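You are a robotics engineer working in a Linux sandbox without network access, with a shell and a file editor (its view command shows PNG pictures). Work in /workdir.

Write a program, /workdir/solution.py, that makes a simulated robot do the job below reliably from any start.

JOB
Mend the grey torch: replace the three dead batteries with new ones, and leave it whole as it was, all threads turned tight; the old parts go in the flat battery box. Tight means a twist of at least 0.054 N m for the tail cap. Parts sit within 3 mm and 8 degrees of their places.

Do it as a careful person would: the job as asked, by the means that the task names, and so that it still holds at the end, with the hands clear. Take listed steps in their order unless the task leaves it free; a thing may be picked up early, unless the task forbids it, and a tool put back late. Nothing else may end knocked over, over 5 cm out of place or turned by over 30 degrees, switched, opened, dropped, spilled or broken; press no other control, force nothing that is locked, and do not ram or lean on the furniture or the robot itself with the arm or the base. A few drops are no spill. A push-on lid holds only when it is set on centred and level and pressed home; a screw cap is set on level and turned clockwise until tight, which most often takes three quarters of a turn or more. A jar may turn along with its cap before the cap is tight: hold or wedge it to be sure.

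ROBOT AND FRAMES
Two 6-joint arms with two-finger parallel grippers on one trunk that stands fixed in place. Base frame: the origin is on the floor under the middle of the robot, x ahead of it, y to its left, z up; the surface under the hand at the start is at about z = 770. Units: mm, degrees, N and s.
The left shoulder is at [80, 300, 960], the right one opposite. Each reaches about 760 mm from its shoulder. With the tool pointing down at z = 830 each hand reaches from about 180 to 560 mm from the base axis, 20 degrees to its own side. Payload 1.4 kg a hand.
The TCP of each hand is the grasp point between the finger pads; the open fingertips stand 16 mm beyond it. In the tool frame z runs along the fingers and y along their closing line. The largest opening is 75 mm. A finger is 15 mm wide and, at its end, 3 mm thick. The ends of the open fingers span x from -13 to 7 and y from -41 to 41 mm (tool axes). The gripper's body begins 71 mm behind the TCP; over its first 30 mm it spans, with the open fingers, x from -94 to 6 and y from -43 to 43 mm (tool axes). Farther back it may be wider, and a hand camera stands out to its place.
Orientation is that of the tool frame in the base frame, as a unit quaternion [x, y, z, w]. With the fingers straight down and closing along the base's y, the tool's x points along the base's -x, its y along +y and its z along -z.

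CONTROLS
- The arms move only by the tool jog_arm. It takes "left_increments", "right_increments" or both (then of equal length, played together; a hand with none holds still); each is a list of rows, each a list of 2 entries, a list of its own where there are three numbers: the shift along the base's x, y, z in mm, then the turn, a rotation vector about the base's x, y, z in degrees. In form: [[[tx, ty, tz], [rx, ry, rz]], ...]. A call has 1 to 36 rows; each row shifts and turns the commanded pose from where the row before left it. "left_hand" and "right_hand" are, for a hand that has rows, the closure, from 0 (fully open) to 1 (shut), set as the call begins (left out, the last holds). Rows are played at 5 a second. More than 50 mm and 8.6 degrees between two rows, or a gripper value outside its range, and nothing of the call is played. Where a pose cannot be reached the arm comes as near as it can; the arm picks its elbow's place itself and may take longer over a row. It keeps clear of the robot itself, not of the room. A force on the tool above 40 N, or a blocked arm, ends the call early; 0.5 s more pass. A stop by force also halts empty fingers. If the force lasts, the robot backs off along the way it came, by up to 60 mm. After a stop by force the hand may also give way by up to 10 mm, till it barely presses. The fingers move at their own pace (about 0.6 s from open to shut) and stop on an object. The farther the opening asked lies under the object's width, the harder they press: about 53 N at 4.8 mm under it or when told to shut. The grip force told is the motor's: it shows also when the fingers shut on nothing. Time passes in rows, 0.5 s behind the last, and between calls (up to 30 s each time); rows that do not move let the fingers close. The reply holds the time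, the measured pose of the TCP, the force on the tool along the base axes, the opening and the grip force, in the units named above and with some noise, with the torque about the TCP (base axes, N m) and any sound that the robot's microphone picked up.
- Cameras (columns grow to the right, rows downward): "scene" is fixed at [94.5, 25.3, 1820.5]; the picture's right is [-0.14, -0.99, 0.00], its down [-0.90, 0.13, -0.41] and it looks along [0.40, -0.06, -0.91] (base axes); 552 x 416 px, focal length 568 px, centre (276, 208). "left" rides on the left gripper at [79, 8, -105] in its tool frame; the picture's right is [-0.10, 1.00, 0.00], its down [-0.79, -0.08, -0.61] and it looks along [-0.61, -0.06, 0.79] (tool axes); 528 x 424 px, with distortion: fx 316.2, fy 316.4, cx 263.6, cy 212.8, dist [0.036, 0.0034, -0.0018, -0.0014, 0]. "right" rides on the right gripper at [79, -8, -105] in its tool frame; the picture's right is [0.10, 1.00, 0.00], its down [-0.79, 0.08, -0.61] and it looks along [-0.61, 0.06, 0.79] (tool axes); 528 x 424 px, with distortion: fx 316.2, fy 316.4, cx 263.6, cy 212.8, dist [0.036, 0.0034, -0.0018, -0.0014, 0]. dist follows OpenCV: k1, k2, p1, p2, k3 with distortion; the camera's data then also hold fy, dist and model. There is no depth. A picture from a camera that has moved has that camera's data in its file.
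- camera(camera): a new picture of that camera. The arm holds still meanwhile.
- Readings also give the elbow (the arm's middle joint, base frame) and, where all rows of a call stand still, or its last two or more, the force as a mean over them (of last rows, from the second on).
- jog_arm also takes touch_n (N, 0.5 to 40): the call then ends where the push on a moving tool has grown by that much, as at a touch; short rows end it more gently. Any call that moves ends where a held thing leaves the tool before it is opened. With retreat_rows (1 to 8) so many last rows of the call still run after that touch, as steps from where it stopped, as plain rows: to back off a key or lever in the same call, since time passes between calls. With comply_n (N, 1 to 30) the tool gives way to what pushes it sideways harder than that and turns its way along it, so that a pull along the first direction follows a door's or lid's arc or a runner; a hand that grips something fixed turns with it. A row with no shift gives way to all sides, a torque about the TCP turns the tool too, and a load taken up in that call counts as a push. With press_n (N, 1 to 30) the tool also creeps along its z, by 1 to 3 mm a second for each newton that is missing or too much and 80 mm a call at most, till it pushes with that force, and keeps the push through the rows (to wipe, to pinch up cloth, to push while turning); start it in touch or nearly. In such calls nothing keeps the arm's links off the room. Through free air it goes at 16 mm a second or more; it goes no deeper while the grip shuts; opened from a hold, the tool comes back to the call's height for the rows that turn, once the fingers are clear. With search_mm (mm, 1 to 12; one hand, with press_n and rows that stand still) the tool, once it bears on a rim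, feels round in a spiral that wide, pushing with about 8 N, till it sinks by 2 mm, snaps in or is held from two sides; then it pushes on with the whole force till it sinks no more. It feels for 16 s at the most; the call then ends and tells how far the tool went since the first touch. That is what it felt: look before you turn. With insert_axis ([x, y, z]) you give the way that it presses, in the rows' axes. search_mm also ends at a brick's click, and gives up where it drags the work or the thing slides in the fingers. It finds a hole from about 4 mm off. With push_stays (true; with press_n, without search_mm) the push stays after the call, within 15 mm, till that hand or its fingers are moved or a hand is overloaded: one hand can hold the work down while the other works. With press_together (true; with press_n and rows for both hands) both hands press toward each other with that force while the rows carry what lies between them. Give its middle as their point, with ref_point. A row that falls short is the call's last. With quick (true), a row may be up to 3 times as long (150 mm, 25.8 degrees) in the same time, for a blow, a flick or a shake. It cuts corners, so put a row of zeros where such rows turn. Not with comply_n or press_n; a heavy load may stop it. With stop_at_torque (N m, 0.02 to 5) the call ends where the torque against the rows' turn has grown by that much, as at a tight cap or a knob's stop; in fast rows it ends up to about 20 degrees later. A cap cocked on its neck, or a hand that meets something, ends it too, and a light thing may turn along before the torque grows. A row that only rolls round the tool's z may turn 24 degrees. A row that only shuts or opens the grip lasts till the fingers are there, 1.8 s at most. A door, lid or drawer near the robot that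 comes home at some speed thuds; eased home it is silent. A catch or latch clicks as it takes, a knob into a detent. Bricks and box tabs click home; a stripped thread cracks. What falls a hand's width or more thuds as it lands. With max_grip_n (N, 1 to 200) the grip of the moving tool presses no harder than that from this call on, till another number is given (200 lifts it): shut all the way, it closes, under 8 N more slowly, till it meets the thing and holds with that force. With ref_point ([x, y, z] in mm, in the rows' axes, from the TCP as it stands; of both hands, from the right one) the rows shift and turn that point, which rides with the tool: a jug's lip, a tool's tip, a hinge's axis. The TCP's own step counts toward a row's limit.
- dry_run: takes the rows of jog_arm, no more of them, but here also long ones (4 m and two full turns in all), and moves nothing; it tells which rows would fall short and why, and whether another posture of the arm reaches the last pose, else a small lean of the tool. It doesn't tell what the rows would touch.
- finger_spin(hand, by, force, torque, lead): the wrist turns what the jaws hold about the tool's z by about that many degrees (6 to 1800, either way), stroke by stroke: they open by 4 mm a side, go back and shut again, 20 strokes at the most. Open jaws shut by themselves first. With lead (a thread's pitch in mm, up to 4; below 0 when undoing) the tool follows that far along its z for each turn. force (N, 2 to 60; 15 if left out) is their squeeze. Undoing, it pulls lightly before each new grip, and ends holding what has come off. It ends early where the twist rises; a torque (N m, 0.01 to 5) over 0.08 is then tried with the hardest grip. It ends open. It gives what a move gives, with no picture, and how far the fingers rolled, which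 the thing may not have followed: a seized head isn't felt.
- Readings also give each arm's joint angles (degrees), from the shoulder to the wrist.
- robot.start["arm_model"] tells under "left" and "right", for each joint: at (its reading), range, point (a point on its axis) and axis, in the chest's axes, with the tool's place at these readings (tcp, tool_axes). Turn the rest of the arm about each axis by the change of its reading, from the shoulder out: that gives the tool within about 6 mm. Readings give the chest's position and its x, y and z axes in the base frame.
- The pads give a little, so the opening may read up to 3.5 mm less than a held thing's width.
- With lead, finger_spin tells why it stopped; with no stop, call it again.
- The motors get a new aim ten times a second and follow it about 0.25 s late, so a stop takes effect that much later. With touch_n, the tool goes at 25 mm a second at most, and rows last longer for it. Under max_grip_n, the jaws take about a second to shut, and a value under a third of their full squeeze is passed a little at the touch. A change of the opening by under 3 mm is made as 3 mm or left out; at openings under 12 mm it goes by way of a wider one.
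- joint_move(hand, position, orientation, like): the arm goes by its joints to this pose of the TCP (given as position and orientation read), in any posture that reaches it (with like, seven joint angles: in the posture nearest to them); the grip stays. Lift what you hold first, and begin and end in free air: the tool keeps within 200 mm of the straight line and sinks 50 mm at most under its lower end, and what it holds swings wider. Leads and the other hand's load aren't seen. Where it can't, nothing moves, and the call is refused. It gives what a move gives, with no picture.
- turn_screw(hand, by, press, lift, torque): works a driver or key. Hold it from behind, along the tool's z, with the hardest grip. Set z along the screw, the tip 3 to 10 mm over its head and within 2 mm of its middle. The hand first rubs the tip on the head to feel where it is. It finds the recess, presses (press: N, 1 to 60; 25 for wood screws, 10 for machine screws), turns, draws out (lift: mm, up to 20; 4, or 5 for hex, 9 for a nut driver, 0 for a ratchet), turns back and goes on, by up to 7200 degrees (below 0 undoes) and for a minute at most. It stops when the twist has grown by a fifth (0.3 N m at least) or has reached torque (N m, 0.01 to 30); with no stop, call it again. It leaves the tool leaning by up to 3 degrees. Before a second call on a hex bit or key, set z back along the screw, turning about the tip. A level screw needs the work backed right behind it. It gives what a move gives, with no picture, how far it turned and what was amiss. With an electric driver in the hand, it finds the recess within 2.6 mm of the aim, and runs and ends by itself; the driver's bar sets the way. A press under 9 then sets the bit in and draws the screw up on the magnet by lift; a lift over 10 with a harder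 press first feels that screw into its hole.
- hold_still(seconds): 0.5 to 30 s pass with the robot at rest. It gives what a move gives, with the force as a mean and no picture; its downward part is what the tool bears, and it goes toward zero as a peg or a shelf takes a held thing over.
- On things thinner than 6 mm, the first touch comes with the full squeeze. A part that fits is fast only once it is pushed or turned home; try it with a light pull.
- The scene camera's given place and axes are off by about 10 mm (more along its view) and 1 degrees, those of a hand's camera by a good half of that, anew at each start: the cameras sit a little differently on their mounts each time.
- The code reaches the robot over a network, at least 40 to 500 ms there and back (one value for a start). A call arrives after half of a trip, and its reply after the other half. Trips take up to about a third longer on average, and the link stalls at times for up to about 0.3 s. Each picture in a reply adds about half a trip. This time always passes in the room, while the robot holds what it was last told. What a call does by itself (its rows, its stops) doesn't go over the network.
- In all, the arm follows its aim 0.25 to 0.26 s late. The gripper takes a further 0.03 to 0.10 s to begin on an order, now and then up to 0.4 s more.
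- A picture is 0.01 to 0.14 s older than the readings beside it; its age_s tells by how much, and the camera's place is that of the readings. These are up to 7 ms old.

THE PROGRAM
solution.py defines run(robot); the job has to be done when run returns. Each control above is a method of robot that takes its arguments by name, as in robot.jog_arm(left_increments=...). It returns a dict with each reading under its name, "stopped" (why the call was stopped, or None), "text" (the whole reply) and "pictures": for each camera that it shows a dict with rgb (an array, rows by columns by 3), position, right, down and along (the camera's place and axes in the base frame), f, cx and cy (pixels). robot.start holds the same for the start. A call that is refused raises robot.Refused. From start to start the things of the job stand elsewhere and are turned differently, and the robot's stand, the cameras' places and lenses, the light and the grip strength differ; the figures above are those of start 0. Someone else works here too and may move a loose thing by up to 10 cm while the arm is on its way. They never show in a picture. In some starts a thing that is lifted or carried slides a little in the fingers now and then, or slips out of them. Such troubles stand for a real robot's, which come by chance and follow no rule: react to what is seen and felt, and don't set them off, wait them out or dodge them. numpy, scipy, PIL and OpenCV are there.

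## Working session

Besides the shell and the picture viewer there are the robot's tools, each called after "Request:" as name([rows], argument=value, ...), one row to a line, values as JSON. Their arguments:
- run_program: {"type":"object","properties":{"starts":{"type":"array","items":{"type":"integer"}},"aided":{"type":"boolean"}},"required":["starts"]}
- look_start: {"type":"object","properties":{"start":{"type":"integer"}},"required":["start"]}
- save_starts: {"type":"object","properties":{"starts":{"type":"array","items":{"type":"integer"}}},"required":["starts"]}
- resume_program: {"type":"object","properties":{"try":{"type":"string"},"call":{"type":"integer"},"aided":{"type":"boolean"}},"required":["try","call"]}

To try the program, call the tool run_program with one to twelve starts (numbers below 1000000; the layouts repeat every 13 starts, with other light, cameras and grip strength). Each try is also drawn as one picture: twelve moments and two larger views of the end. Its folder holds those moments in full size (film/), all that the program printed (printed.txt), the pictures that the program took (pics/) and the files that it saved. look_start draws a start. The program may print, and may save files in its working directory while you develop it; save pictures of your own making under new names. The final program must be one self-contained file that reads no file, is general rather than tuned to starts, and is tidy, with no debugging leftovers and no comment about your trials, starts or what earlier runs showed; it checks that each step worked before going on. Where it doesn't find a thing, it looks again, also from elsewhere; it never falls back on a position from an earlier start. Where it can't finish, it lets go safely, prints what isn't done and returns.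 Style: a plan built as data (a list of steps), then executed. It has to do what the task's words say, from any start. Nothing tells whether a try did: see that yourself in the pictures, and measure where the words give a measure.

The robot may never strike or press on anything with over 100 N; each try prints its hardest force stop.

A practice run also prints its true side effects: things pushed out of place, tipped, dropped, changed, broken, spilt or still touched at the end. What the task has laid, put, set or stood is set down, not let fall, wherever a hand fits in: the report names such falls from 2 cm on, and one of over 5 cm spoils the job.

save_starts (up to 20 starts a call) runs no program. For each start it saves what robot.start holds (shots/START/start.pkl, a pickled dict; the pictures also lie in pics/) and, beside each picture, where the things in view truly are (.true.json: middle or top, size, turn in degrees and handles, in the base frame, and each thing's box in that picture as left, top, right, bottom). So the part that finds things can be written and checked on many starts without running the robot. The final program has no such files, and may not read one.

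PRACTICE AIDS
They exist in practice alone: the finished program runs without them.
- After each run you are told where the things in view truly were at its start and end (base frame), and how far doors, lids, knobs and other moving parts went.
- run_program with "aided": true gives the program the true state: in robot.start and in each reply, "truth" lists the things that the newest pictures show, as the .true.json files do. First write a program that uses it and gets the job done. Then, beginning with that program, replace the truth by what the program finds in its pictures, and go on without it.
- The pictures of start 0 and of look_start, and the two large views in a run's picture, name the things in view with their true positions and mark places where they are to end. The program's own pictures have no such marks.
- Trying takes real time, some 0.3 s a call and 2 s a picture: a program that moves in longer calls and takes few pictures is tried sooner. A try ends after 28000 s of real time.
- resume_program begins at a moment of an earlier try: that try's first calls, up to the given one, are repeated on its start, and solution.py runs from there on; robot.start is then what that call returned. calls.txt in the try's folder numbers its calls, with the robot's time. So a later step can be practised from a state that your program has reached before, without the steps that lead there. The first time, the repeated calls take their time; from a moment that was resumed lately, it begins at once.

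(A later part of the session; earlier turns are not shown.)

Request:
run_program(starts=[13,14,15,17,18,20,21,23,25], aided=true)

```text
start 13: the program ran to its end; ended at 1116 s after 667 calls; force stops 0; side effects: none; picture: runs/044_start13/film.png
truly, at the start (base frame, mm): torch middle [439.0, -51.0, 822.0], turned -120.0 degrees; new white battery middle [485.0, 164.0, 798.0], turned 160.0 degrees; new white battery middle [493.0, 120.0, 798.0], turned 160.0 degrees; new white battery middle [501.0, 76.0, 798.0], turned 160.0 degrees; tail cap middle [439.0, -51.0, 867.0], turned -120.0 degrees; flat battery box top [659.0, -355.0, 773.0], turned -75.0 degrees; drive gear middle [410.0, -305.0, 792.0], turned -90.0 degrees; storage cell middle [425.0, -253.0, 789.0], turned -90.0 degrees; middle gear middle [410.0, -370.0, 786.0], turned -90.0 degrees; storage cell middle [505.0, -253.0, 789.0], turned -90.0 degrees; small gear middle [515.0, -305.0, 788.0], turned -90.0 degrees; dynamo middle [515.0, -370.0, 791.0], turned -90.0 degrees; upper case middle [405.0, -505.0, 792.0], turned -90.0 degrees; assembly board middle [455.0, -505.0, 779.0], turned -90.0 degrees; battery stand middle [511.0, 123.0, 781.0], turned -80.0 degrees; lower case middle [515.0, -505.0, 796.0], turned -90.0 degrees
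truly, at the end (base frame, mm): battery carrier middle [413.0, -25.0, 782.0], turned -64.0 degrees; torch middle [459.0, -160.0, 786.0], turned -90.0 degrees; new white battery middle [486.0, 163.0, 798.0], turned 161.0 degrees; new white battery middle [494.0, 118.0, 798.0], turned 160.0 degrees; dead battery middle [417.0, -29.0, 778.0], turned 26.0 degrees; dead battery middle [425.0, 147.0, 775.0], turned 3.0 degrees; grey torch carrier second contact spring middle [432.0, -16.0, 789.0], slid to -0.0 (shut 0.0, open 3.0); grey torch carrier first contact spring middle [396.0, -40.0, 777.0], slid to 1.2 (shut 0.0, open 3.0); grey torch zoom head middle [495.0, -160.0, 786.0], slid to 0.1 (shut 0.0, open 14.0); battery stand middle [512.0, 122.0, 781.0], turned -79.0 degrees; storage cell middle [425.0, -253.0, 789.0], turned -90.0 degrees; storage cell middle [505.0, -253.0, 789.0], turned -90.0 degrees; drive gear middle [410.0, -305.0, 792.0], turned -90.0 degrees; torch leaflet middle [701.0, -39.0, 903.0], turned -86.0 degrees; small gear middle [515.0, -305.0, 788.0], turned -90.0 degrees; middle gear middle [410.0, -370.0, 786.0], turned -90.0 degrees
truly, parts that move: grey torch zoom head slides from 0 (shut) to 14 (open) mm: 0 at the start, 0 to 0.1 on the way, 0.1 at the end; grey torch button slides from 0 (shut) to 2 (open) mm: -0 at the start, -0 to -0 on the way, -0 at the end; grey torch carrier first contact spring slides from 0 (shut) to 3 (open) mm: 1.2 at the start, 1.2 to 1.5 on the way, 1.2 at the end; grey torch carrier second contact spring slides from 0 (shut) to 3 (open) mm: 1.2 at the start, -0 to 1.5 on the way, -0 at the end; grey torch carrier third contact spring slides from 0 (shut) to 3 (open) mm: 1.2 at the start, 1.2 to 1.4 on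 the way, 1.2 at the end

start 14: the program ran to its end; ended at 1838 s after 1240 calls; force stops 0; side effects: cell old was pushed out of place; cell old was pushed out of place; picture: runs/044_start14/film.png
truly, at the start (base frame, mm): torch middle [342.0, 147.0, 822.0], turned -41.0 degrees; new white battery middle [408.0, 299.0, 798.0], turned 150.0 degrees; new white battery middle [409.0, 254.0, 798.0], turned 150.0 degrees; new white battery middle [410.0, 209.0, 798.0], turned 150.0 degrees; tail cap middle [342.0, 147.0, 867.0], turned -41.0 degrees; flat battery box top [557.0, -197.0, 773.0], turned -70.0 degrees; lower case middle [415.0, -355.0, 796.0], turned -90.0 degrees; battery stand middle [427.0, 254.0, 781.0], turned -89.0 degrees; assembly board middle [355.0, -355.0, 779.0], turned -90.0 degrees; dynamo middle [415.0, -220.0, 791.0], turned -90.0 degrees; upper case middle [305.0, -355.0, 792.0], turned -90.0 degrees; middle gear middle [310.0, -220.0, 786.0], turned -90.0 degrees; grey torch button middle [342.0, 147.0, 875.0], slid to -0.0 (shut 0.0, open 2.0); untested alkaline battery middle [539.0, -317.0, 779.0], turned 157.0 degrees; test battery box middle [542.0, -330.0, 791.0], turned -95.0 degrees; small gear middle [415.0, -155.0, 788.0], turned -90.0 degrees
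truly, at the end (base frame, mm): torch middle [342.0, 148.0, 822.0], turned 70.0 degrees; new white battery middle [313.0, 122.0, 775.0], turned 171.0 degrees; tail cap middle [342.0, 148.0, 867.0], turned -66.0 degrees; dead battery middle [548.0, -164.0, 785.0], turned 6.0 degrees; dead battery middle [566.0, -224.0, 779.0], turned -160.0 degrees; flat battery box top [555.0, -194.0, 773.0], turned -70.0 degrees; upper case middle [305.0, -355.0, 792.0], turned -90.0 degrees; assembly board middle [355.0, -355.0, 779.0], turned -90.0 degrees; grey torch button middle [342.0, 148.0, 875.0], slid to -0.0 (shut 0.0, open 2.0); middle gear middle [310.0, -220.0, 786.0], turned -90.0 degrees; lower case middle [415.0, -355.0, 796.0], turned -90.0 degrees; dynamo middle [415.0, -220.0, 791.0], turned -90.0 degrees; battery stand middle [427.0, 254.0, 781.0], turned -89.0 degrees; drive gear middle [310.0, -155.0, 792.0], turned -90.0 degrees; grey torch zoom head middle [342.0, 148.0, 786.0], slid to 0.4 (shut 0.0, open 14.0); small gear middle [415.0, -155.0, 788.0], turned -90.0 degrees
truly, parts that move: grey torch button slides from 0 (shut) to 2 (open) mm: -0 at the start, -0 to -0 on the way, -0 at the end; grey torch zoom head slides from 0 (shut) to 14 (open) mm: 0 at the start, 0 to 0.4 on the way, 0.4 at the end; grey torch carrier third contact spring slides from 0 (shut) to 3 (open) mm: 1.2 at the start, -0 to 1.5 on the way, -0 at the end; grey torch carrier first contact spring slides from 0 (shut) to 3 (open) mm: 1.4 at the start, -0 to 1.5 on the way, 1.2 at the end; grey torch carrier second contact spring slides from 0 (shut) to 3 (open) mm: 1.5 at the start, -0 to 1.5 on the way, 1.5 at the end

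start 15: the program ran to its end; ended at 743 s after 420 calls; force stops 0; side effects: torch is still touched; picture: runs/044_start15/film.png
truly, at the start (base frame, mm): torch middle [351.0, 87.0, 822.0], turned -59.0 degrees; new white battery middle [325.0, 300.0, 798.0], turned 153.0 degrees; new white battery middle [328.0, 255.0, 798.0], turned 153.0 degrees; new white battery middle [330.0, 210.0, 798.0], turned 153.0 degrees; tail cap middle [351.0, 87.0, 867.0], turned -59.0 degrees; flat battery box top [498.0, -178.0, 773.0], turned -59.0 degrees; lower case middle [365.0, -355.0, 796.0], turned -90.0 degrees; battery stand middle [346.0, 256.0, 781.0], turned -87.0 degrees; dynamo middle [365.0, -220.0, 791.0], turned -90.0 degrees; untested alkaline battery middle [489.0, -317.0, 779.0], turned 157.0 degrees; test battery box middle [492.0, -330.0, 791.0], turned -95.0 degrees; untested alkaline battery middle [500.0, -295.0, 779.0], turned -3.0 degrees; untested alkaline battery middle [492.0, -356.0, 779.0], turned 17.0 degrees; assembly board middle [305.0, -355.0, 779.0], turned -90.0 degrees; upper case middle [255.0, -355.0, 792.0], turned -90.0 degrees; flat alkaline battery middle [498.0, -178.0, 800.0], turned -109.0 degrees
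truly, at the end (base frame, mm): battery carrier middle [328.0, -12.0, 797.0], turned -138.0 degrees; torch middle [270.0, 124.0, 878.0], turned -92.0 degrees; new white battery middle [325.0, 300.0, 798.0], turned 153.0 degrees; new white battery middle [328.0, 255.0, 798.0], turned 153.0 degrees; new white battery middle [330.0, 210.0, 798.0], turned 153.0 degrees; tail cap middle [317.0, 422.0, 779.0], turned 70.0 degrees; flat battery box top [498.0, -178.0, 773.0], turned -59.0 degrees; grey torch zoom head middle [233.0, 124.0, 875.0], slid to 0.2 (shut 0.0, open 14.0); battery stand middle [346.0, 256.0, 781.0], turned -87.0 degrees; torch leaflet middle [580.0, 120.0, 903.0], turned -91.0 degrees; small gear middle [365.0, -155.0, 788.0], turned -90.0 degrees; grey torch button middle [317.0, 422.0, 787.0], slid to -0.0 (shut 0.0, open 2.0); dynamo middle [365.0, -220.0, 791.0], turned -90.0 degrees; flat alkaline battery middle [498.0, -178.0, 800.0], turned -109.0 degrees; flat alkaline battery middle [498.0, -178.0, 789.0], turned 93.0 degrees; flat battery box middle [498.0, -178.0, 791.0], turned -59.0 degrees
truly, parts that move: grey torch button slides from 0 (shut) to 2 (open) mm: -0 at the start, -0 to -0 on the way, -0 at the end; grey torch zoom head slides from 0 (shut) to 14 (open) mm: 0 at the start, 0 to 0.2 on the way, 0.2 at the end; tester contact spring slides from 0 (shut) to 3 (open) mm: -0 at the start, -0 to -0 on the way, -0 at the end; grey torch carrier third contact spring slides from 0 (shut) to 3 (open) mm: 1.2 at the start, 1.2 to 1.2 on the way, 1.2 at the end; grey torch carrier first contact spring slides from 0 (shut) to 3 (open) mm: 1.2 at the start, 1.2 to 1.2 on the way, 1.2 at the end

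start 17: the program ran to its end; ended at 1388 s after 710 calls; force stops 0; side effects: torch carrier is still touched; tc cell is still touched; picture: runs/044_start17/film.png
truly, at the start (base frame, mm): torch middle [440.0, -116.0, 822.0], turned -138.0 degrees; new white battery middle [399.0, 213.0, 798.0], turned 160.0 degrees; new white battery middle [407.0, 169.0, 798.0], turned 160.0 degrees; new white battery middle [415.0, 125.0, 798.0], turned 160.0 degrees; tail cap middle [440.0, -116.0, 867.0], turned -138.0 degrees; flat battery box top [533.0, -304.0, 773.0], turned -76.0 degrees; dynamo middle [415.0, -320.0, 791.0], turned -90.0 degrees; small gear middle [415.0, -255.0, 788.0], turned -90.0 degrees; middle gear middle [310.0, -320.0, 786.0], turned -90.0 degrees; storage cell middle [405.0, -203.0, 789.0], turned -90.0 degrees; drive gear middle [310.0, -255.0, 792.0], turned -90.0 degrees; storage cell middle [325.0, -203.0, 789.0], turned -90.0 degrees; flat alkaline battery middle [533.0, -304.0, 800.0], turned -126.0 degrees; flat alkaline battery middle [533.0, -304.0, 789.0], turned 77.0 degrees; battery stand middle [425.0, 172.0, 781.0], turned -80.0 degrees; flat battery box middle [533.0, -304.0, 791.0], turned -76.0 degrees
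truly, at the end (base frame, mm): battery carrier middle [409.0, -43.0, 891.0], turned -72.0 degrees; torch middle [366.0, -117.0, 786.0], turned 89.0 degrees; new white battery middle [399.0, 213.0, 798.0], turned 162.0 degrees; new white battery middle [408.0, 169.0, 798.0], turned 162.0 degrees; new white battery middle [406.0, -18.0, 906.0], turned -153.0 degrees; tail cap middle [460.0, 422.0, 779.0], turned 133.0 degrees; dead battery middle [410.0, -50.0, 893.0], turned -165.0 degrees; dead battery middle [410.0, -42.0, 884.0], turned 16.0 degrees; dead battery middle [355.0, 62.0, 775.0], turned -173.0 degrees; flat battery box top [533.0, -304.0, 773.0], turned -76.0 degrees; grey torch carrier first contact spring middle [433.0, -44.0, 891.0], slid to 1.2 (shut 0.0, open 3.0); grey torch carrier third contact spring middle [428.0, -32.0, 893.0], slid to -0.0 (shut 0.0, open 3.0); grey torch zoom head middle [402.0, -118.0, 786.0], slid to 0.1 (shut 0.0, open 14.0); storage cell middle [405.0, -203.0, 789.0], turned -90.0 degrees; storage cell middle [325.0, -203.0, 789.0], turned -90.0 degrees; torch leaflet middle [597.0, 50.0, 903.0], turned -89.0 degrees
truly, parts that move: grey torch button slides from 0 (shut) to 2 (open) mm: -0 at the start, -0 to -0 on the way, -0 at the end; grey torch zoom head slides from 0 (shut) to 14 (open) mm: 0 at the start, 0 to 0.1 on the way, 0.1 at the end; grey torch carrier first contact spring slides from 0 (shut) to 3 (open) mm: 1.2 at the start, 1.2 to 1.5 on the way, 1.2 at the end; grey torch carrier second contact spring slides from 0 (shut) to 3 (open) mm: 1.4 at the start, 1.1 to 1.6 on the way, 1.1 at the end; grey torch carrier third contact spring slides from 0 (shut) to 3 (open) mm: 1.2 at the start, -0 to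 1.5 on the way, -0 at the end

start 18: the program ran to its end; ended at 745 s after 445 calls; force stops 0; side effects: torch carrier is still touched; picture: runs/044_start18/film.png
truly, at the start (base frame, mm): torch middle [366.0, 173.0, 822.0], turned -62.0 degrees; new white battery middle [423.0, 131.0, 798.0], turned 154.0 degrees; new white battery middle [426.0, 86.0, 798.0], turned 154.0 degrees; tail cap middle [366.0, 173.0, 867.0], turned -62.0 degrees; flat battery box top [597.0, -340.0, 773.0], turned -89.0 degrees; drive gear middle [360.0, -305.0, 792.0], turned -90.0 degrees; storage cell middle [375.0, -253.0, 789.0], turned -90.0 degrees; storage cell middle [455.0, -253.0, 789.0], turned -90.0 degrees; small gear middle [465.0, -305.0, 788.0], turned -90.0 degrees; middle gear middle [360.0, -370.0, 786.0], turned -90.0 degrees; dynamo middle [465.0, -370.0, 791.0], turned -90.0 degrees; grey torch zoom head middle [366.0, 173.0, 786.0], slid to 0.0 (shut 0.0, open 14.0); flat alkaline battery middle [598.0, -340.0, 800.0], turned -139.0 degrees; upper case middle [355.0, -505.0, 792.0], turned -90.0 degrees; flat alkaline battery middle [598.0, -340.0, 789.0], turned 64.0 degrees; flat battery box middle [597.0, -340.0, 791.0], turned -89.0 degrees
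truly, at the end (base frame, mm): battery carrier middle [372.0, -36.0, 862.0], turned 104.0 degrees; torch middle [464.0, -171.0, 786.0], turned -90.0 degrees; new white battery middle [423.0, 131.0, 798.0], turned 154.0 degrees; new white battery middle [426.0, 86.0, 798.0], turned 154.0 degrees; new white battery middle [429.0, 41.0, 798.0], turned 154.0 degrees; tail cap middle [395.0, 423.0, 779.0], turned 54.0 degrees; dead battery middle [372.0, -29.0, 861.0], turned 16.0 degrees; dead battery middle [372.0, -39.0, 857.0], turned -164.0 degrees; dead battery middle [372.0, -39.0, 868.0], turned 16.0 degrees; flat battery box top [597.0, -340.0, 773.0], turned -89.0 degrees; grey torch carrier third contact spring middle [350.0, -45.0, 863.0], slid to 1.2 (shut 0.0, open 3.0); grey torch carrier first contact spring middle [349.0, -34.0, 855.0], slid to 1.2 (shut 0.0, open 3.0); battery stand middle [444.0, 87.0, 781.0], turned -86.0 degrees; grey torch zoom head middle [500.0, -171.0, 786.0], slid to 0.1 (shut 0.0, open 14.0); storage cell middle [375.0, -253.0, 789.0], turned -90.0 degrees; torch leaflet middle [658.0, -37.0, 903.0], turned -89.0 degrees
truly, parts that move: grey torch zoom head slides from 0 (shut) to 14 (open) mm: 0 at the start, 0 to 0.1 on the way, 0.1 at the end; grey torch button slides from 0 (shut) to 2 (open) mm: -0 at the start, -0 to -0 on the way, -0 at the end; grey torch carrier first contact spring slides from 0 (shut) to 3 (open) mm: 1.2 at the start, 1.2 to 1.5 on the way, 1.2 at the end; grey torch carrier second contact spring slides from 0 (shut) to 3 (open) mm: 1.5 at the start, 1.2 to 1.5 on the way, 1.2 at the end; grey torch carrier third contact spring slides from 0 (shut) to 3 (open) mm: 1.2 at the start, 1.2 to 1.5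 on the way, 1.2 at the end

start 20: the program ran to its end; ended at 928 s after 488 calls; force stops 0; side effects: torch carrier is still touched; picture: runs/044_start20/film.png
truly, at the start (base frame, mm): torch middle [357.0, 90.0, 822.0], turned -37.0 degrees; new white battery middle [373.0, 336.0, 798.0], turned 141.0 degrees; new white battery middle [366.0, 291.0, 798.0], turned 141.0 degrees; new white battery middle [360.0, 247.0, 798.0], turned 141.0 degrees; tail cap middle [357.0, 90.0, 867.0], turned -37.0 degrees; flat battery box top [520.0, -107.0, 773.0], turned -76.0 degrees; lower case middle [365.0, -305.0, 796.0], turned -90.0 degrees; battery stand middle [384.0, 289.0, 781.0], turned -98.0 degrees; test battery box middle [492.0, -280.0, 791.0], turned -95.0 degrees; assembly board middle [305.0, -305.0, 779.0], turned -90.0 degrees; untested alkaline battery middle [492.0, -306.0, 779.0], turned 17.0 degrees; untested alkaline battery middle [489.0, -267.0, 779.0], turned 157.0 degrees; untested alkaline battery middle [500.0, -245.0, 779.0], turned -3.0 degrees; dynamo middle [365.0, -170.0, 791.0], turned -90.0 degrees; upper case middle [255.0, -305.0, 792.0], turned -90.0 degrees; lamp board middle [365.0, -440.0, 794.0], turned -90.0 degrees
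truly, at the end (base frame, mm): battery carrier middle [254.0, -127.0, 960.0], turned -134.0 degrees; torch middle [294.0, 109.0, 786.0], turned -98.0 degrees; new white battery middle [373.0, 336.0, 798.0], turned 139.0 degrees; new white battery middle [367.0, 292.0, 798.0], turned 141.0 degrees; new white battery middle [252.0, -123.0, 970.0], turned 7.0 degrees; tail cap middle [334.0, 422.0, 779.0], turned 127.0 degrees; dead battery middle [400.0, 73.0, 775.0], turned -180.0 degrees; dead battery middle [251.0, -122.0, 957.0], turned -170.0 degrees; dead battery middle [257.0, -132.0, 956.0], turned 10.0 degrees; flat battery box top [520.0, -107.0, 773.0], turned -76.0 degrees; grey torch carrier first contact spring middle [232.0, -132.0, 963.0], slid to -0.0 (shut 0.0, open 3.0); grey torch carrier third contact spring middle [234.0, -137.0, 951.0], slid to 1.2 (shut 0.0, open 3.0); drive gear middle [260.0, -105.0, 792.0], turned -90.0 degrees; grey torch zoom head middle [258.0, 114.0, 786.0], slid to 0.2 (shut 0.0, open 14.0); middle gear middle [260.0, -170.0, 786.0], turned -90.0 degrees; storage cell middle [275.0, -53.0, 789.0], turned -90.0 degrees
truly, parts that move: grey torch button slides from 0 (shut) to 2 (open) mm: -0 at the start, -0 to -0 on the way, -0 at the end; grey torch zoom head slides from 0 (shut) to 14 (open) mm: 0 at the start, 0 to 0.2 on the way, 0.2 at the end; grey torch carrier first contact spring slides from 0 (shut) to 3 (open) mm: 1.1 at the start, -0 to 1.5 on the way, -0 at the end; grey torch carrier third contact spring slides from 0 (shut) to 3 (open) mm: 1.2 at the start, 1.2 to 1.2 on the way, 1.2 at the end; grey torch carrier second contact spring slides from 0 (shut) to 3 (open) mm: 1.2 at the start, 1.2 to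 1.2 on the way, 1.2 at the end

start 21: the program ran to its end; ended at 1020 s after 607 calls; force stops 0; side effects: torch carrier is still touched; picture: runs/044_start21/film.png
truly, at the start (base frame, mm): torch middle [289.0, 167.0, 822.0], turned -109.0 degrees; new white battery middle [367.0, 214.0, 798.0], turned 139.0 degrees; new white battery middle [358.0, 169.0, 798.0], turned 139.0 degrees; new white battery middle [350.0, 125.0, 798.0], turned 139.0 degrees; tail cap middle [289.0, 167.0, 867.0], turned -109.0 degrees; dynamo middle [365.0, -320.0, 791.0], turned -90.0 degrees; small gear middle [365.0, -255.0, 788.0], turned -90.0 degrees; storage cell middle [355.0, -203.0, 789.0], turned -90.0 degrees; flat alkaline battery middle [522.0, -308.0, 800.0], turned -131.0 degrees; flat alkaline battery middle [522.0, -308.0, 789.0], turned 72.0 degrees; flat battery box middle [521.0, -308.0, 791.0], turned -81.0 degrees; flat zinc carbon battery middle [521.0, -308.0, 779.0], turned -111.0 degrees; battery stand middle [376.0, 166.0, 781.0], turned -100.0 degrees; middle gear middle [260.0, -320.0, 786.0], turned -90.0 degrees; untested alkaline battery middle [500.0, -395.0, 779.0], turned -3.0 degrees; drive gear middle [260.0, -255.0, 792.0], turned -90.0 degrees
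truly, at the end (base frame, mm): battery carrier middle [275.0, -132.0, 901.0], turned 25.0 degrees; torch middle [295.0, -111.0, 786.0], turned -92.0 degrees; new white battery middle [367.0, 214.0, 798.0], turned 136.0 degrees; new white battery middle [358.0, 169.0, 798.0], turned 138.0 degrees; tail cap middle [336.0, 417.0, 779.0], turned 16.0 degrees; dead battery middle [355.0, 35.0, 775.0], turned 0.0 degrees; dead battery middle [274.0, -138.0, 903.0], turned -166.0 degrees; grey torch carrier second contact spring middle [296.0, -134.0, 910.0], slid to 1.2 (shut 0.0, open 3.0); grey torch carrier third contact spring middle [253.0, -131.0, 900.0], slid to -0.0 (shut 0.0, open 3.0); battery stand middle [376.0, 166.0, 781.0], turned -100.0 degrees; storage cell middle [275.0, -203.0, 789.0], turned -90.0 degrees; grey torch zoom head middle [332.0, -112.0, 786.0], slid to 0.1 (shut 0.0, open 14.0); drive gear middle [260.0, -255.0, 792.0], turned -90.0 degrees; small gear middle [365.0, -255.0, 788.0], turned -90.0 degrees; middle gear middle [260.0, -320.0, 786.0], turned -90.0 degrees; dynamo middle [365.0, -320.0, 791.0], turned -90.0 degrees
truly, parts that move: grey torch button slides from 0 (shut) to 2 (open) mm: -0 at the start, -0 to -0 on the way, -0 at the end; grey torch zoom head slides from 0 (shut) to 14 (open) mm: 0 at the start, 0 to 0.1 on the way, 0.1 at the end; grey torch carrier third contact spring slides from 0 (shut) to 3 (open) mm: 1.2 at the start, -0 to 1.5 on the way, -0 at the end; grey torch carrier second contact spring slides from 0 (shut) to 3 (open) mm: 1.7 at the start, 1.2 to 1.8 on the way, 1.2 at the end; grey torch carrier first contact spring slides from 0 (shut) to 3 (open) mm: 1.2 at the start, -0 to 1.5 on the way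, 1.2 at the end

start 23: the program ran to its end; ended at 1621 s after 987 calls; force stops 0; side effects: torch is still touched; picture: runs/044_start23/film.png
truly, at the start (base frame, mm): torch middle [355.0, 210.0, 822.0], turned -110.0 degrees; new white battery middle [420.0, 257.0, 798.0], turned 177.0 degrees; new white battery middle [440.0, 217.0, 798.0], turned 177.0 degrees; new white battery middle [461.0, 177.0, 798.0], turned 177.0 degrees; tail cap middle [355.0, 210.0, 867.0], turned -110.0 degrees; flat battery box top [586.0, -192.0, 773.0], turned -81.0 degrees; grey torch button middle [355.0, 210.0, 875.0], slid to -0.0 (shut 0.0, open 2.0); upper case middle [355.0, -355.0, 792.0], turned -90.0 degrees; assembly board middle [405.0, -355.0, 779.0], turned -90.0 degrees; lower case middle [465.0, -355.0, 796.0], turned -90.0 degrees; middle gear middle [360.0, -220.0, 786.0], turned -90.0 degrees; grey torch zoom head middle [355.0, 210.0, 786.0], slid to 0.0 (shut 0.0, open 14.0); battery stand middle [457.0, 225.0, 781.0], turned -63.0 degrees; dynamo middle [465.0, -220.0, 791.0], turned -90.0 degrees; drive gear middle [360.0, -155.0, 792.0], turned -90.0 degrees; small gear middle [465.0, -155.0, 788.0], turned -90.0 degrees
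truly, at the end (base frame, mm): battery carrier middle [513.0, -42.0, 782.0], turned -128.0 degrees; torch middle [420.0, -259.0, 903.0], turned -76.0 degrees; new white battery middle [342.0, -3.0, 775.0], turned 23.0 degrees; new white battery middle [472.0, 105.0, 775.0], turned -149.0 degrees; dead battery middle [466.0, 46.0, 775.0], turned 180.0 degrees; dead battery middle [385.0, 150.0, 775.0], turned 1.0 degrees; dead battery middle [409.0, 115.0, 775.0], turned 8.0 degrees; flat battery box top [586.0, -192.0, 773.0], turned -81.0 degrees; grey torch zoom head middle [414.0, -283.0, 876.0], slid to 0.3 (shut 0.0, open 14.0); dynamo middle [465.0, -220.0, 791.0], turned -90.0 degrees; storage cell middle [455.0, -103.0, 789.0], turned -90.0 degrees; middle gear middle [360.0, -220.0, 786.0], turned -90.0 degrees; lower case middle [465.0, -355.0, 796.0], turned -90.0 degrees; upper case middle [355.0, -355.0, 792.0], turned -90.0 degrees; assembly board middle [405.0, -355.0, 779.0], turned -90.0 degrees; small gear middle [465.0, -155.0, 788.0], turned -90.0 degrees
truly, parts that move: grey torch button slides from 0 (shut) to 2 (open) mm: -0 at the start, -0 to -0 on the way, -0 at the end; grey torch zoom head slides from 0 (shut) to 14 (open) mm: 0 at the start, 0 to 0.3 on the way, 0.3 at the end; grey torch carrier first contact spring slides from 0 (shut) to 3 (open) mm: 1.2 at the start, -0 to 1.5 on the way, -0 at the end; grey torch carrier second contact spring slides from 0 (shut) to 3 (open) mm: 1.4 at the start, -0 to 1.5 on the way, -0 at the end; grey torch carrier third contact spring slides from 0 (shut) to 3 (open) mm: 1.5 at the start, -0 to 1.5 on the way, -0 at the end

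start 25: the program ran to its end; ended at 1069 s after 632 calls; force stops 0; side effects: tc cell on the floor; picture: runs/044_start25/film.png
truly, at the start (base frame, mm): torch middle [395.0, -94.0, 822.0], turned -40.0 degrees; new white battery middle [349.0, 178.0, 798.0], turned 145.0 degrees; tail cap middle [395.0, -94.0, 867.0], turned -40.0 degrees; flat battery box top [514.0, -301.0, 773.0], turned -74.0 degrees; dynamo middle [365.0, -320.0, 791.0], turned -90.0 degrees; small gear middle [365.0, -255.0, 788.0], turned -90.0 degrees; storage cell middle [355.0, -203.0, 789.0], turned -90.0 degrees; flat alkaline battery middle [515.0, -302.0, 800.0], turned -124.0 degrees; flat alkaline battery middle [514.0, -301.0, 789.0], turned 79.0 degrees; flat battery box middle [514.0, -301.0, 791.0], turned -74.0 degrees; flat zinc carbon battery middle [514.0, -301.0, 779.0], turned -105.0 degrees; middle gear middle [260.0, -320.0, 786.0], turned -90.0 degrees; drive gear middle [260.0, -255.0, 792.0], turned -90.0 degrees; untested alkaline battery middle [489.0, -417.0, 779.0], turned 157.0 degrees; lower case middle [365.0, -455.0, 796.0], turned -90.0 degrees; test battery box middle [492.0, -430.0, 791.0], turned -95.0 degrees
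truly, at the end (base frame, mm): battery carrier middle [287.0, -31.0, 782.0], turned -90.0 degrees; torch middle [321.0, -122.0, 786.0], turned 89.0 degrees; dead battery middle [286.0, -37.0, 778.0], turned -180.0 degrees; dead battery middle [289.0, -25.0, 779.0], turned 0.0 degrees; dead battery middle [344.0, 1.0, 775.0], turned 0.0 degrees; flat battery box top [514.0, -301.0, 773.0], turned -74.0 degrees; grey torch carrier third contact spring middle [308.0, -32.0, 789.0], slid to -0.0 (shut 0.0, open 3.0); grey torch zoom head middle [357.0, -122.0, 786.0], slid to 0.1 (shut 0.0, open 14.0); storage cell middle [275.0, -203.0, 789.0], turned -90.0 degrees; storage cell middle [355.0, -203.0, 789.0], turned -90.0 degrees; middle gear middle [260.0, -320.0, 786.0], turned -90.0 degrees; drive gear middle [260.0, -255.0, 792.0], turned -90.0 degrees; dynamo middle [365.0, -320.0, 791.0], turned -90.0 degrees; battery stand middle [364.0, 132.0, 781.0], turned -94.0 degrees; small gear middle [365.0, -255.0, 788.0], turned -90.0 degrees; upper case middle [255.0, -455.0, 792.0], turned -90.0 degrees
truly, parts that move: grey torch button slides from 0 (shut) to 2 (open) mm: -0 at the start, -0 to -0 on the way, -0 at the end; grey torch zoom head slides from 0 (shut) to 14 (open) mm: 0 at the start, 0 to 0.1 on the way, 0.1 at the end; grey torch carrier first contact spring slides from 0 (shut) to 3 (open) mm: 1.2 at the start, 1.1 to 1.2 on the way, 1.2 at the end; grey torch carrier second contact spring slides from 0 (shut) to 3 (open) mm: 1.5 at the start, 1.1 to 1.6 on the way, 1.1 at the end; grey torch carrier third contact spring slides from 0 (shut) to 3 (open) mm: 1.5 at the start, -0 to 1.5 on the way, -0 at the end
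```

```bash
cd /workdir; cat > sm <<'E'
#!/bin/bash
# sm run -> troubles of all starts
for d in /workdir/runs/$1*; do echo "--- $(basename $d)"; grep -E '^[a-z][^:\[]*: |FAILED|Error' $d/log.txt | cut -c1-${2:-130} | uniq -c | sed 's/  */ /g'; grep '== mark' $d/log.txt | tail -2 | cut -c9- | tr '\n' '|'; echo; done
E
chmod +x sm; ./sm 044
```

```text
--- 044_start13
 1 find the torch and the new cells: the stand with the new cells is not in sight
 2 put in new cell 1: the new cell is not where it should be
 2 put in new cell 1: there is no room or reach to pick up the new cell
 1 put in new cell 1: the left hand fell short
 1 put in new cell 1: the carrier is not where it should be
 1 FAILED put in new cell 1
367 t=657 fetch new cell 1 20:12 1584 MB|667 t=1116 end 20:25 1584 MB|
--- 044_start14
 1 put in new cell 2: a new cell does not go into its slot
 3 put in new cell 3: a new cell does not go into its slot
1240 t=1838 take the hands clear 20:55 1582 MB|1240 t=1838 end 20:55 1582 MB|
--- 044_start15
 1 take out the carrier: stopped in row 5 (left hand): the arm was blocked; the commanded pose is now the measured one
 1 take out the carrier: stopped in row 6 (left hand): the arm was blocked; the commanded pose is now the measured one
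 4 take out the carrier: the left hand got no proper hold of the carrier
 1 FAILED take out the carrier
199 t=412 set the tail cap aside 20:03 232 MB|420 t=743 end 20:11 232 MB|
--- 044_start17
 1 take out the carrier: the left hand fell short
 2 put in new cell 1: a new cell does not go into its slot
 1 put in new cell 1: stopped in row 5 (right hand): the held thing left the tool; the commanded pose is now the measured one
 1 put in new cell 1: there is no room or reach to pick up the carrier
 1 put in new cell 1: the new cell is not where it should be
 1 put in new cell 1: a new cell does not go into its slot
 1 FAILED put in new cell 1
432 t=896 fetch new cell 1 20:19 1574 MB|710 t=1388 end 20:33 1574 MB|
--- 044_start18
 1 pull out dead cell 1: the left hand got no proper hold of the dead cell
 1 pull out dead cell 1: the left hand cannot reach that far
 4 pull out dead cell 1: the left hand got no proper hold of the dead cell
 1 FAILED pull out dead cell 1
250 t=461 take out the carrier 20:05 228 MB|445 t=745 end 20:14 1578 MB|
--- 044_start20
 1 take out the carrier: stopped in row 3 (left hand): the arm was blocked (forearm on something outside); the commanded pose is now 
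 1 put in new cell 1: the left hand fell short
 1 put in new cell 1: the right hand fell short
 1 put in new cell 1: the right hand cannot reach that far
 2 put in new cell 1: the right hand fell short
 1 put in new cell 1: the new cell is not where it should be
 1 FAILED put in new cell 1
393 t=775 fetch new cell 1 20:15 1589 MB|488 t=928 end 20:20 1589 MB|
--- 044_start21
 1 put in new cell 1: the left hand got no proper hold of the new cell
 6 fetch new cell 2: the new cell is not where it should be
 1 FAILED fetch new cell 2
544 t=892 lay dead cell 2 aside 20:20 1591 MB|607 t=1019 end 20:24 1591 MB|
--- 044_start23
 1 pull out dead cell 1: the left hand finds no free way
 1 put the carrier back: stopped in row 11 (left hand): the held thing left the tool; the commanded pose is now the measured one
 4 put the carrier back: the carrier is not where it should be
 1 put the carrier back: the left hand got no proper hold of the carrier
 1 FAILED put the carrier back
746 t=1173 put in new cell 3 20:27 1588 MB|987 t=1621 end 20:39 1588 MB|
--- 044_start25
 2 put in new cell 1: a new cell does not go into its slot
 2 put in new cell 1: the new cell is not where it should be
 1 put in new cell 1: the right hand fell short
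 1 put in new cell 1: the carrier is not where it should be
 1 FAILED put in new cell 1
347 t=625 fetch new cell 1 20:11 1475 MB|632 t=1069 end 20:25 1475 MB|
```

```bash
cd /workdir; ls; wc -l src/*.py; ./sm 044 | head -150
```

```text
__pycache__
dev
fv.py
lg
mk.py
mk.sh
mont.py
pics
runs
shots
sm
solution.py
src
start0
sv.py
v
   134 src/10_geometry.py
   283 src/20_arm.py
    89 src/30_view.py
   169 src/40_calibrate.py
   201 src/45_shapes.py
   155 src/50_room.py
   111 src/55_things.py
    74 src/60_robot.py
   136 src/62_motion.py
   317 src/64_handling.py
   464 src/70_job.py
    59 src/80_plan.py
  2192 total
--- 044_start13
 1 find the torch and the new cells: the stand with the new cells is not in sight
 2 put in new cell 1: the new cell is not where it should be
 2 put in new cell 1: there is no room or reach to pick up the new cell
 1 put in new cell 1: the left hand fell short
 1 put in new cell 1: the carrier is not where it should be
 1 FAILED put in new cell 1
367 t=657 fetch new cell 1 20:12 1584 MB|667 t=1116 end 20:25 1584 MB|
--- 044_start14
 1 put in new cell 2: a new cell does not go into its slot
 3 put in new cell 3: a new cell does not go into its slot
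1240 t=1838 take the hands clear 20:55 1582 MB|1240 t=1838 end 20:55 1582 MB|
--- 044_start15
 1 take out the carrier: stopped in row 5 (left hand): the arm was blocked; the commanded pose is now the measured one
 1 take out the carrier: stopped in row 6 (left hand): the arm was blocked; the commanded pose is now the measured one
 4 take out the carrier: the left hand got no proper hold of the carrier
 1 FAILED take out the carrier
199 t=412 set the tail cap aside 20:03 232 MB|420 t=743 end 20:11 232 MB|
--- 044_start17
 1 take out the carrier: the left hand fell short
 2 put in new cell 1: a new cell does not go into its slot
 1 put in new cell 1: stopped in row 5 (right hand): the held thing left the tool; the commanded pose is now the measured one
 1 put in new cell 1: there is no room or reach to pick up the carrier
 1 put in new cell 1: the new cell is not where it should be
 1 put in new cell 1: a new cell does not go into its slot
 1 FAILED put in new cell 1
432 t=896 fetch new cell 1 20:19 1574 MB|710 t=1388 end 20:33 1574 MB|
--- 044_start18
 1 pull out dead cell 1: the left hand got no proper hold of the dead cell
 1 pull out dead cell 1: the left hand cannot reach that far
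 4 pull out dead cell 1: the left hand got no proper hold of the dead cell
 1 FAILED pull out dead cell 1
250 t=461 take out the carrier 20:05 228 MB|445 t=745 end 20:14 1578 MB|
--- 044_start20
 1 take out the carrier: stopped in row 3 (left hand): the arm was blocked (forearm on something outside); the commanded pose is now 
 1 put in new cell 1: the left hand fell short
 1 put in new cell 1: the right hand fell short
 1 put in new cell 1: the right hand cannot reach that far
 2 put in new cell 1: the right hand fell short
 1 put in new cell 1: the new cell is not where it should be
 1 FAILED put in new cell 1
393 t=775 fetch new cell 1 20:15 1589 MB|488 t=928 end 20:20 1589 MB|
--- 044_start21
 1 put in new cell 1: the left hand got no proper hold of the new cell
 6 fetch new cell 2: the new cell is not where it should be
 1 FAILED fetch new cell 2
544 t=892 lay dead cell 2 aside 20:20 1591 MB|607 t=1019 end 20:24 1591 MB|
--- 044_start23
 1 pull out dead cell 1: the left hand finds no free way
 1 put the carrier back: stopped in row 11 (left hand): the held thing left the tool; the commanded pose is now the measured one
 4 put the carrier back: the carrier is not where it should be
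 1 put the carrier back: the left hand got no proper hold of the carrier
 1 FAILED put the carrier back
746 t=1173 put in new cell 3 20:27 1588 MB|987 t=1621 end 20:39 1588 MB|
--- 044_start25
 2 put in new cell 1: a new cell does not go into its slot
 2 put in new cell 1: the new cell is not where it should be
 1 put in new cell 1: the right hand fell short
 1 put in new cell 1: the carrier is not where it should be
 1 FAILED put in new cell 1
347 t=625 fetch new cell 1 20:11 1475 MB|632 t=1069 end 20:25 1475 MB|
```

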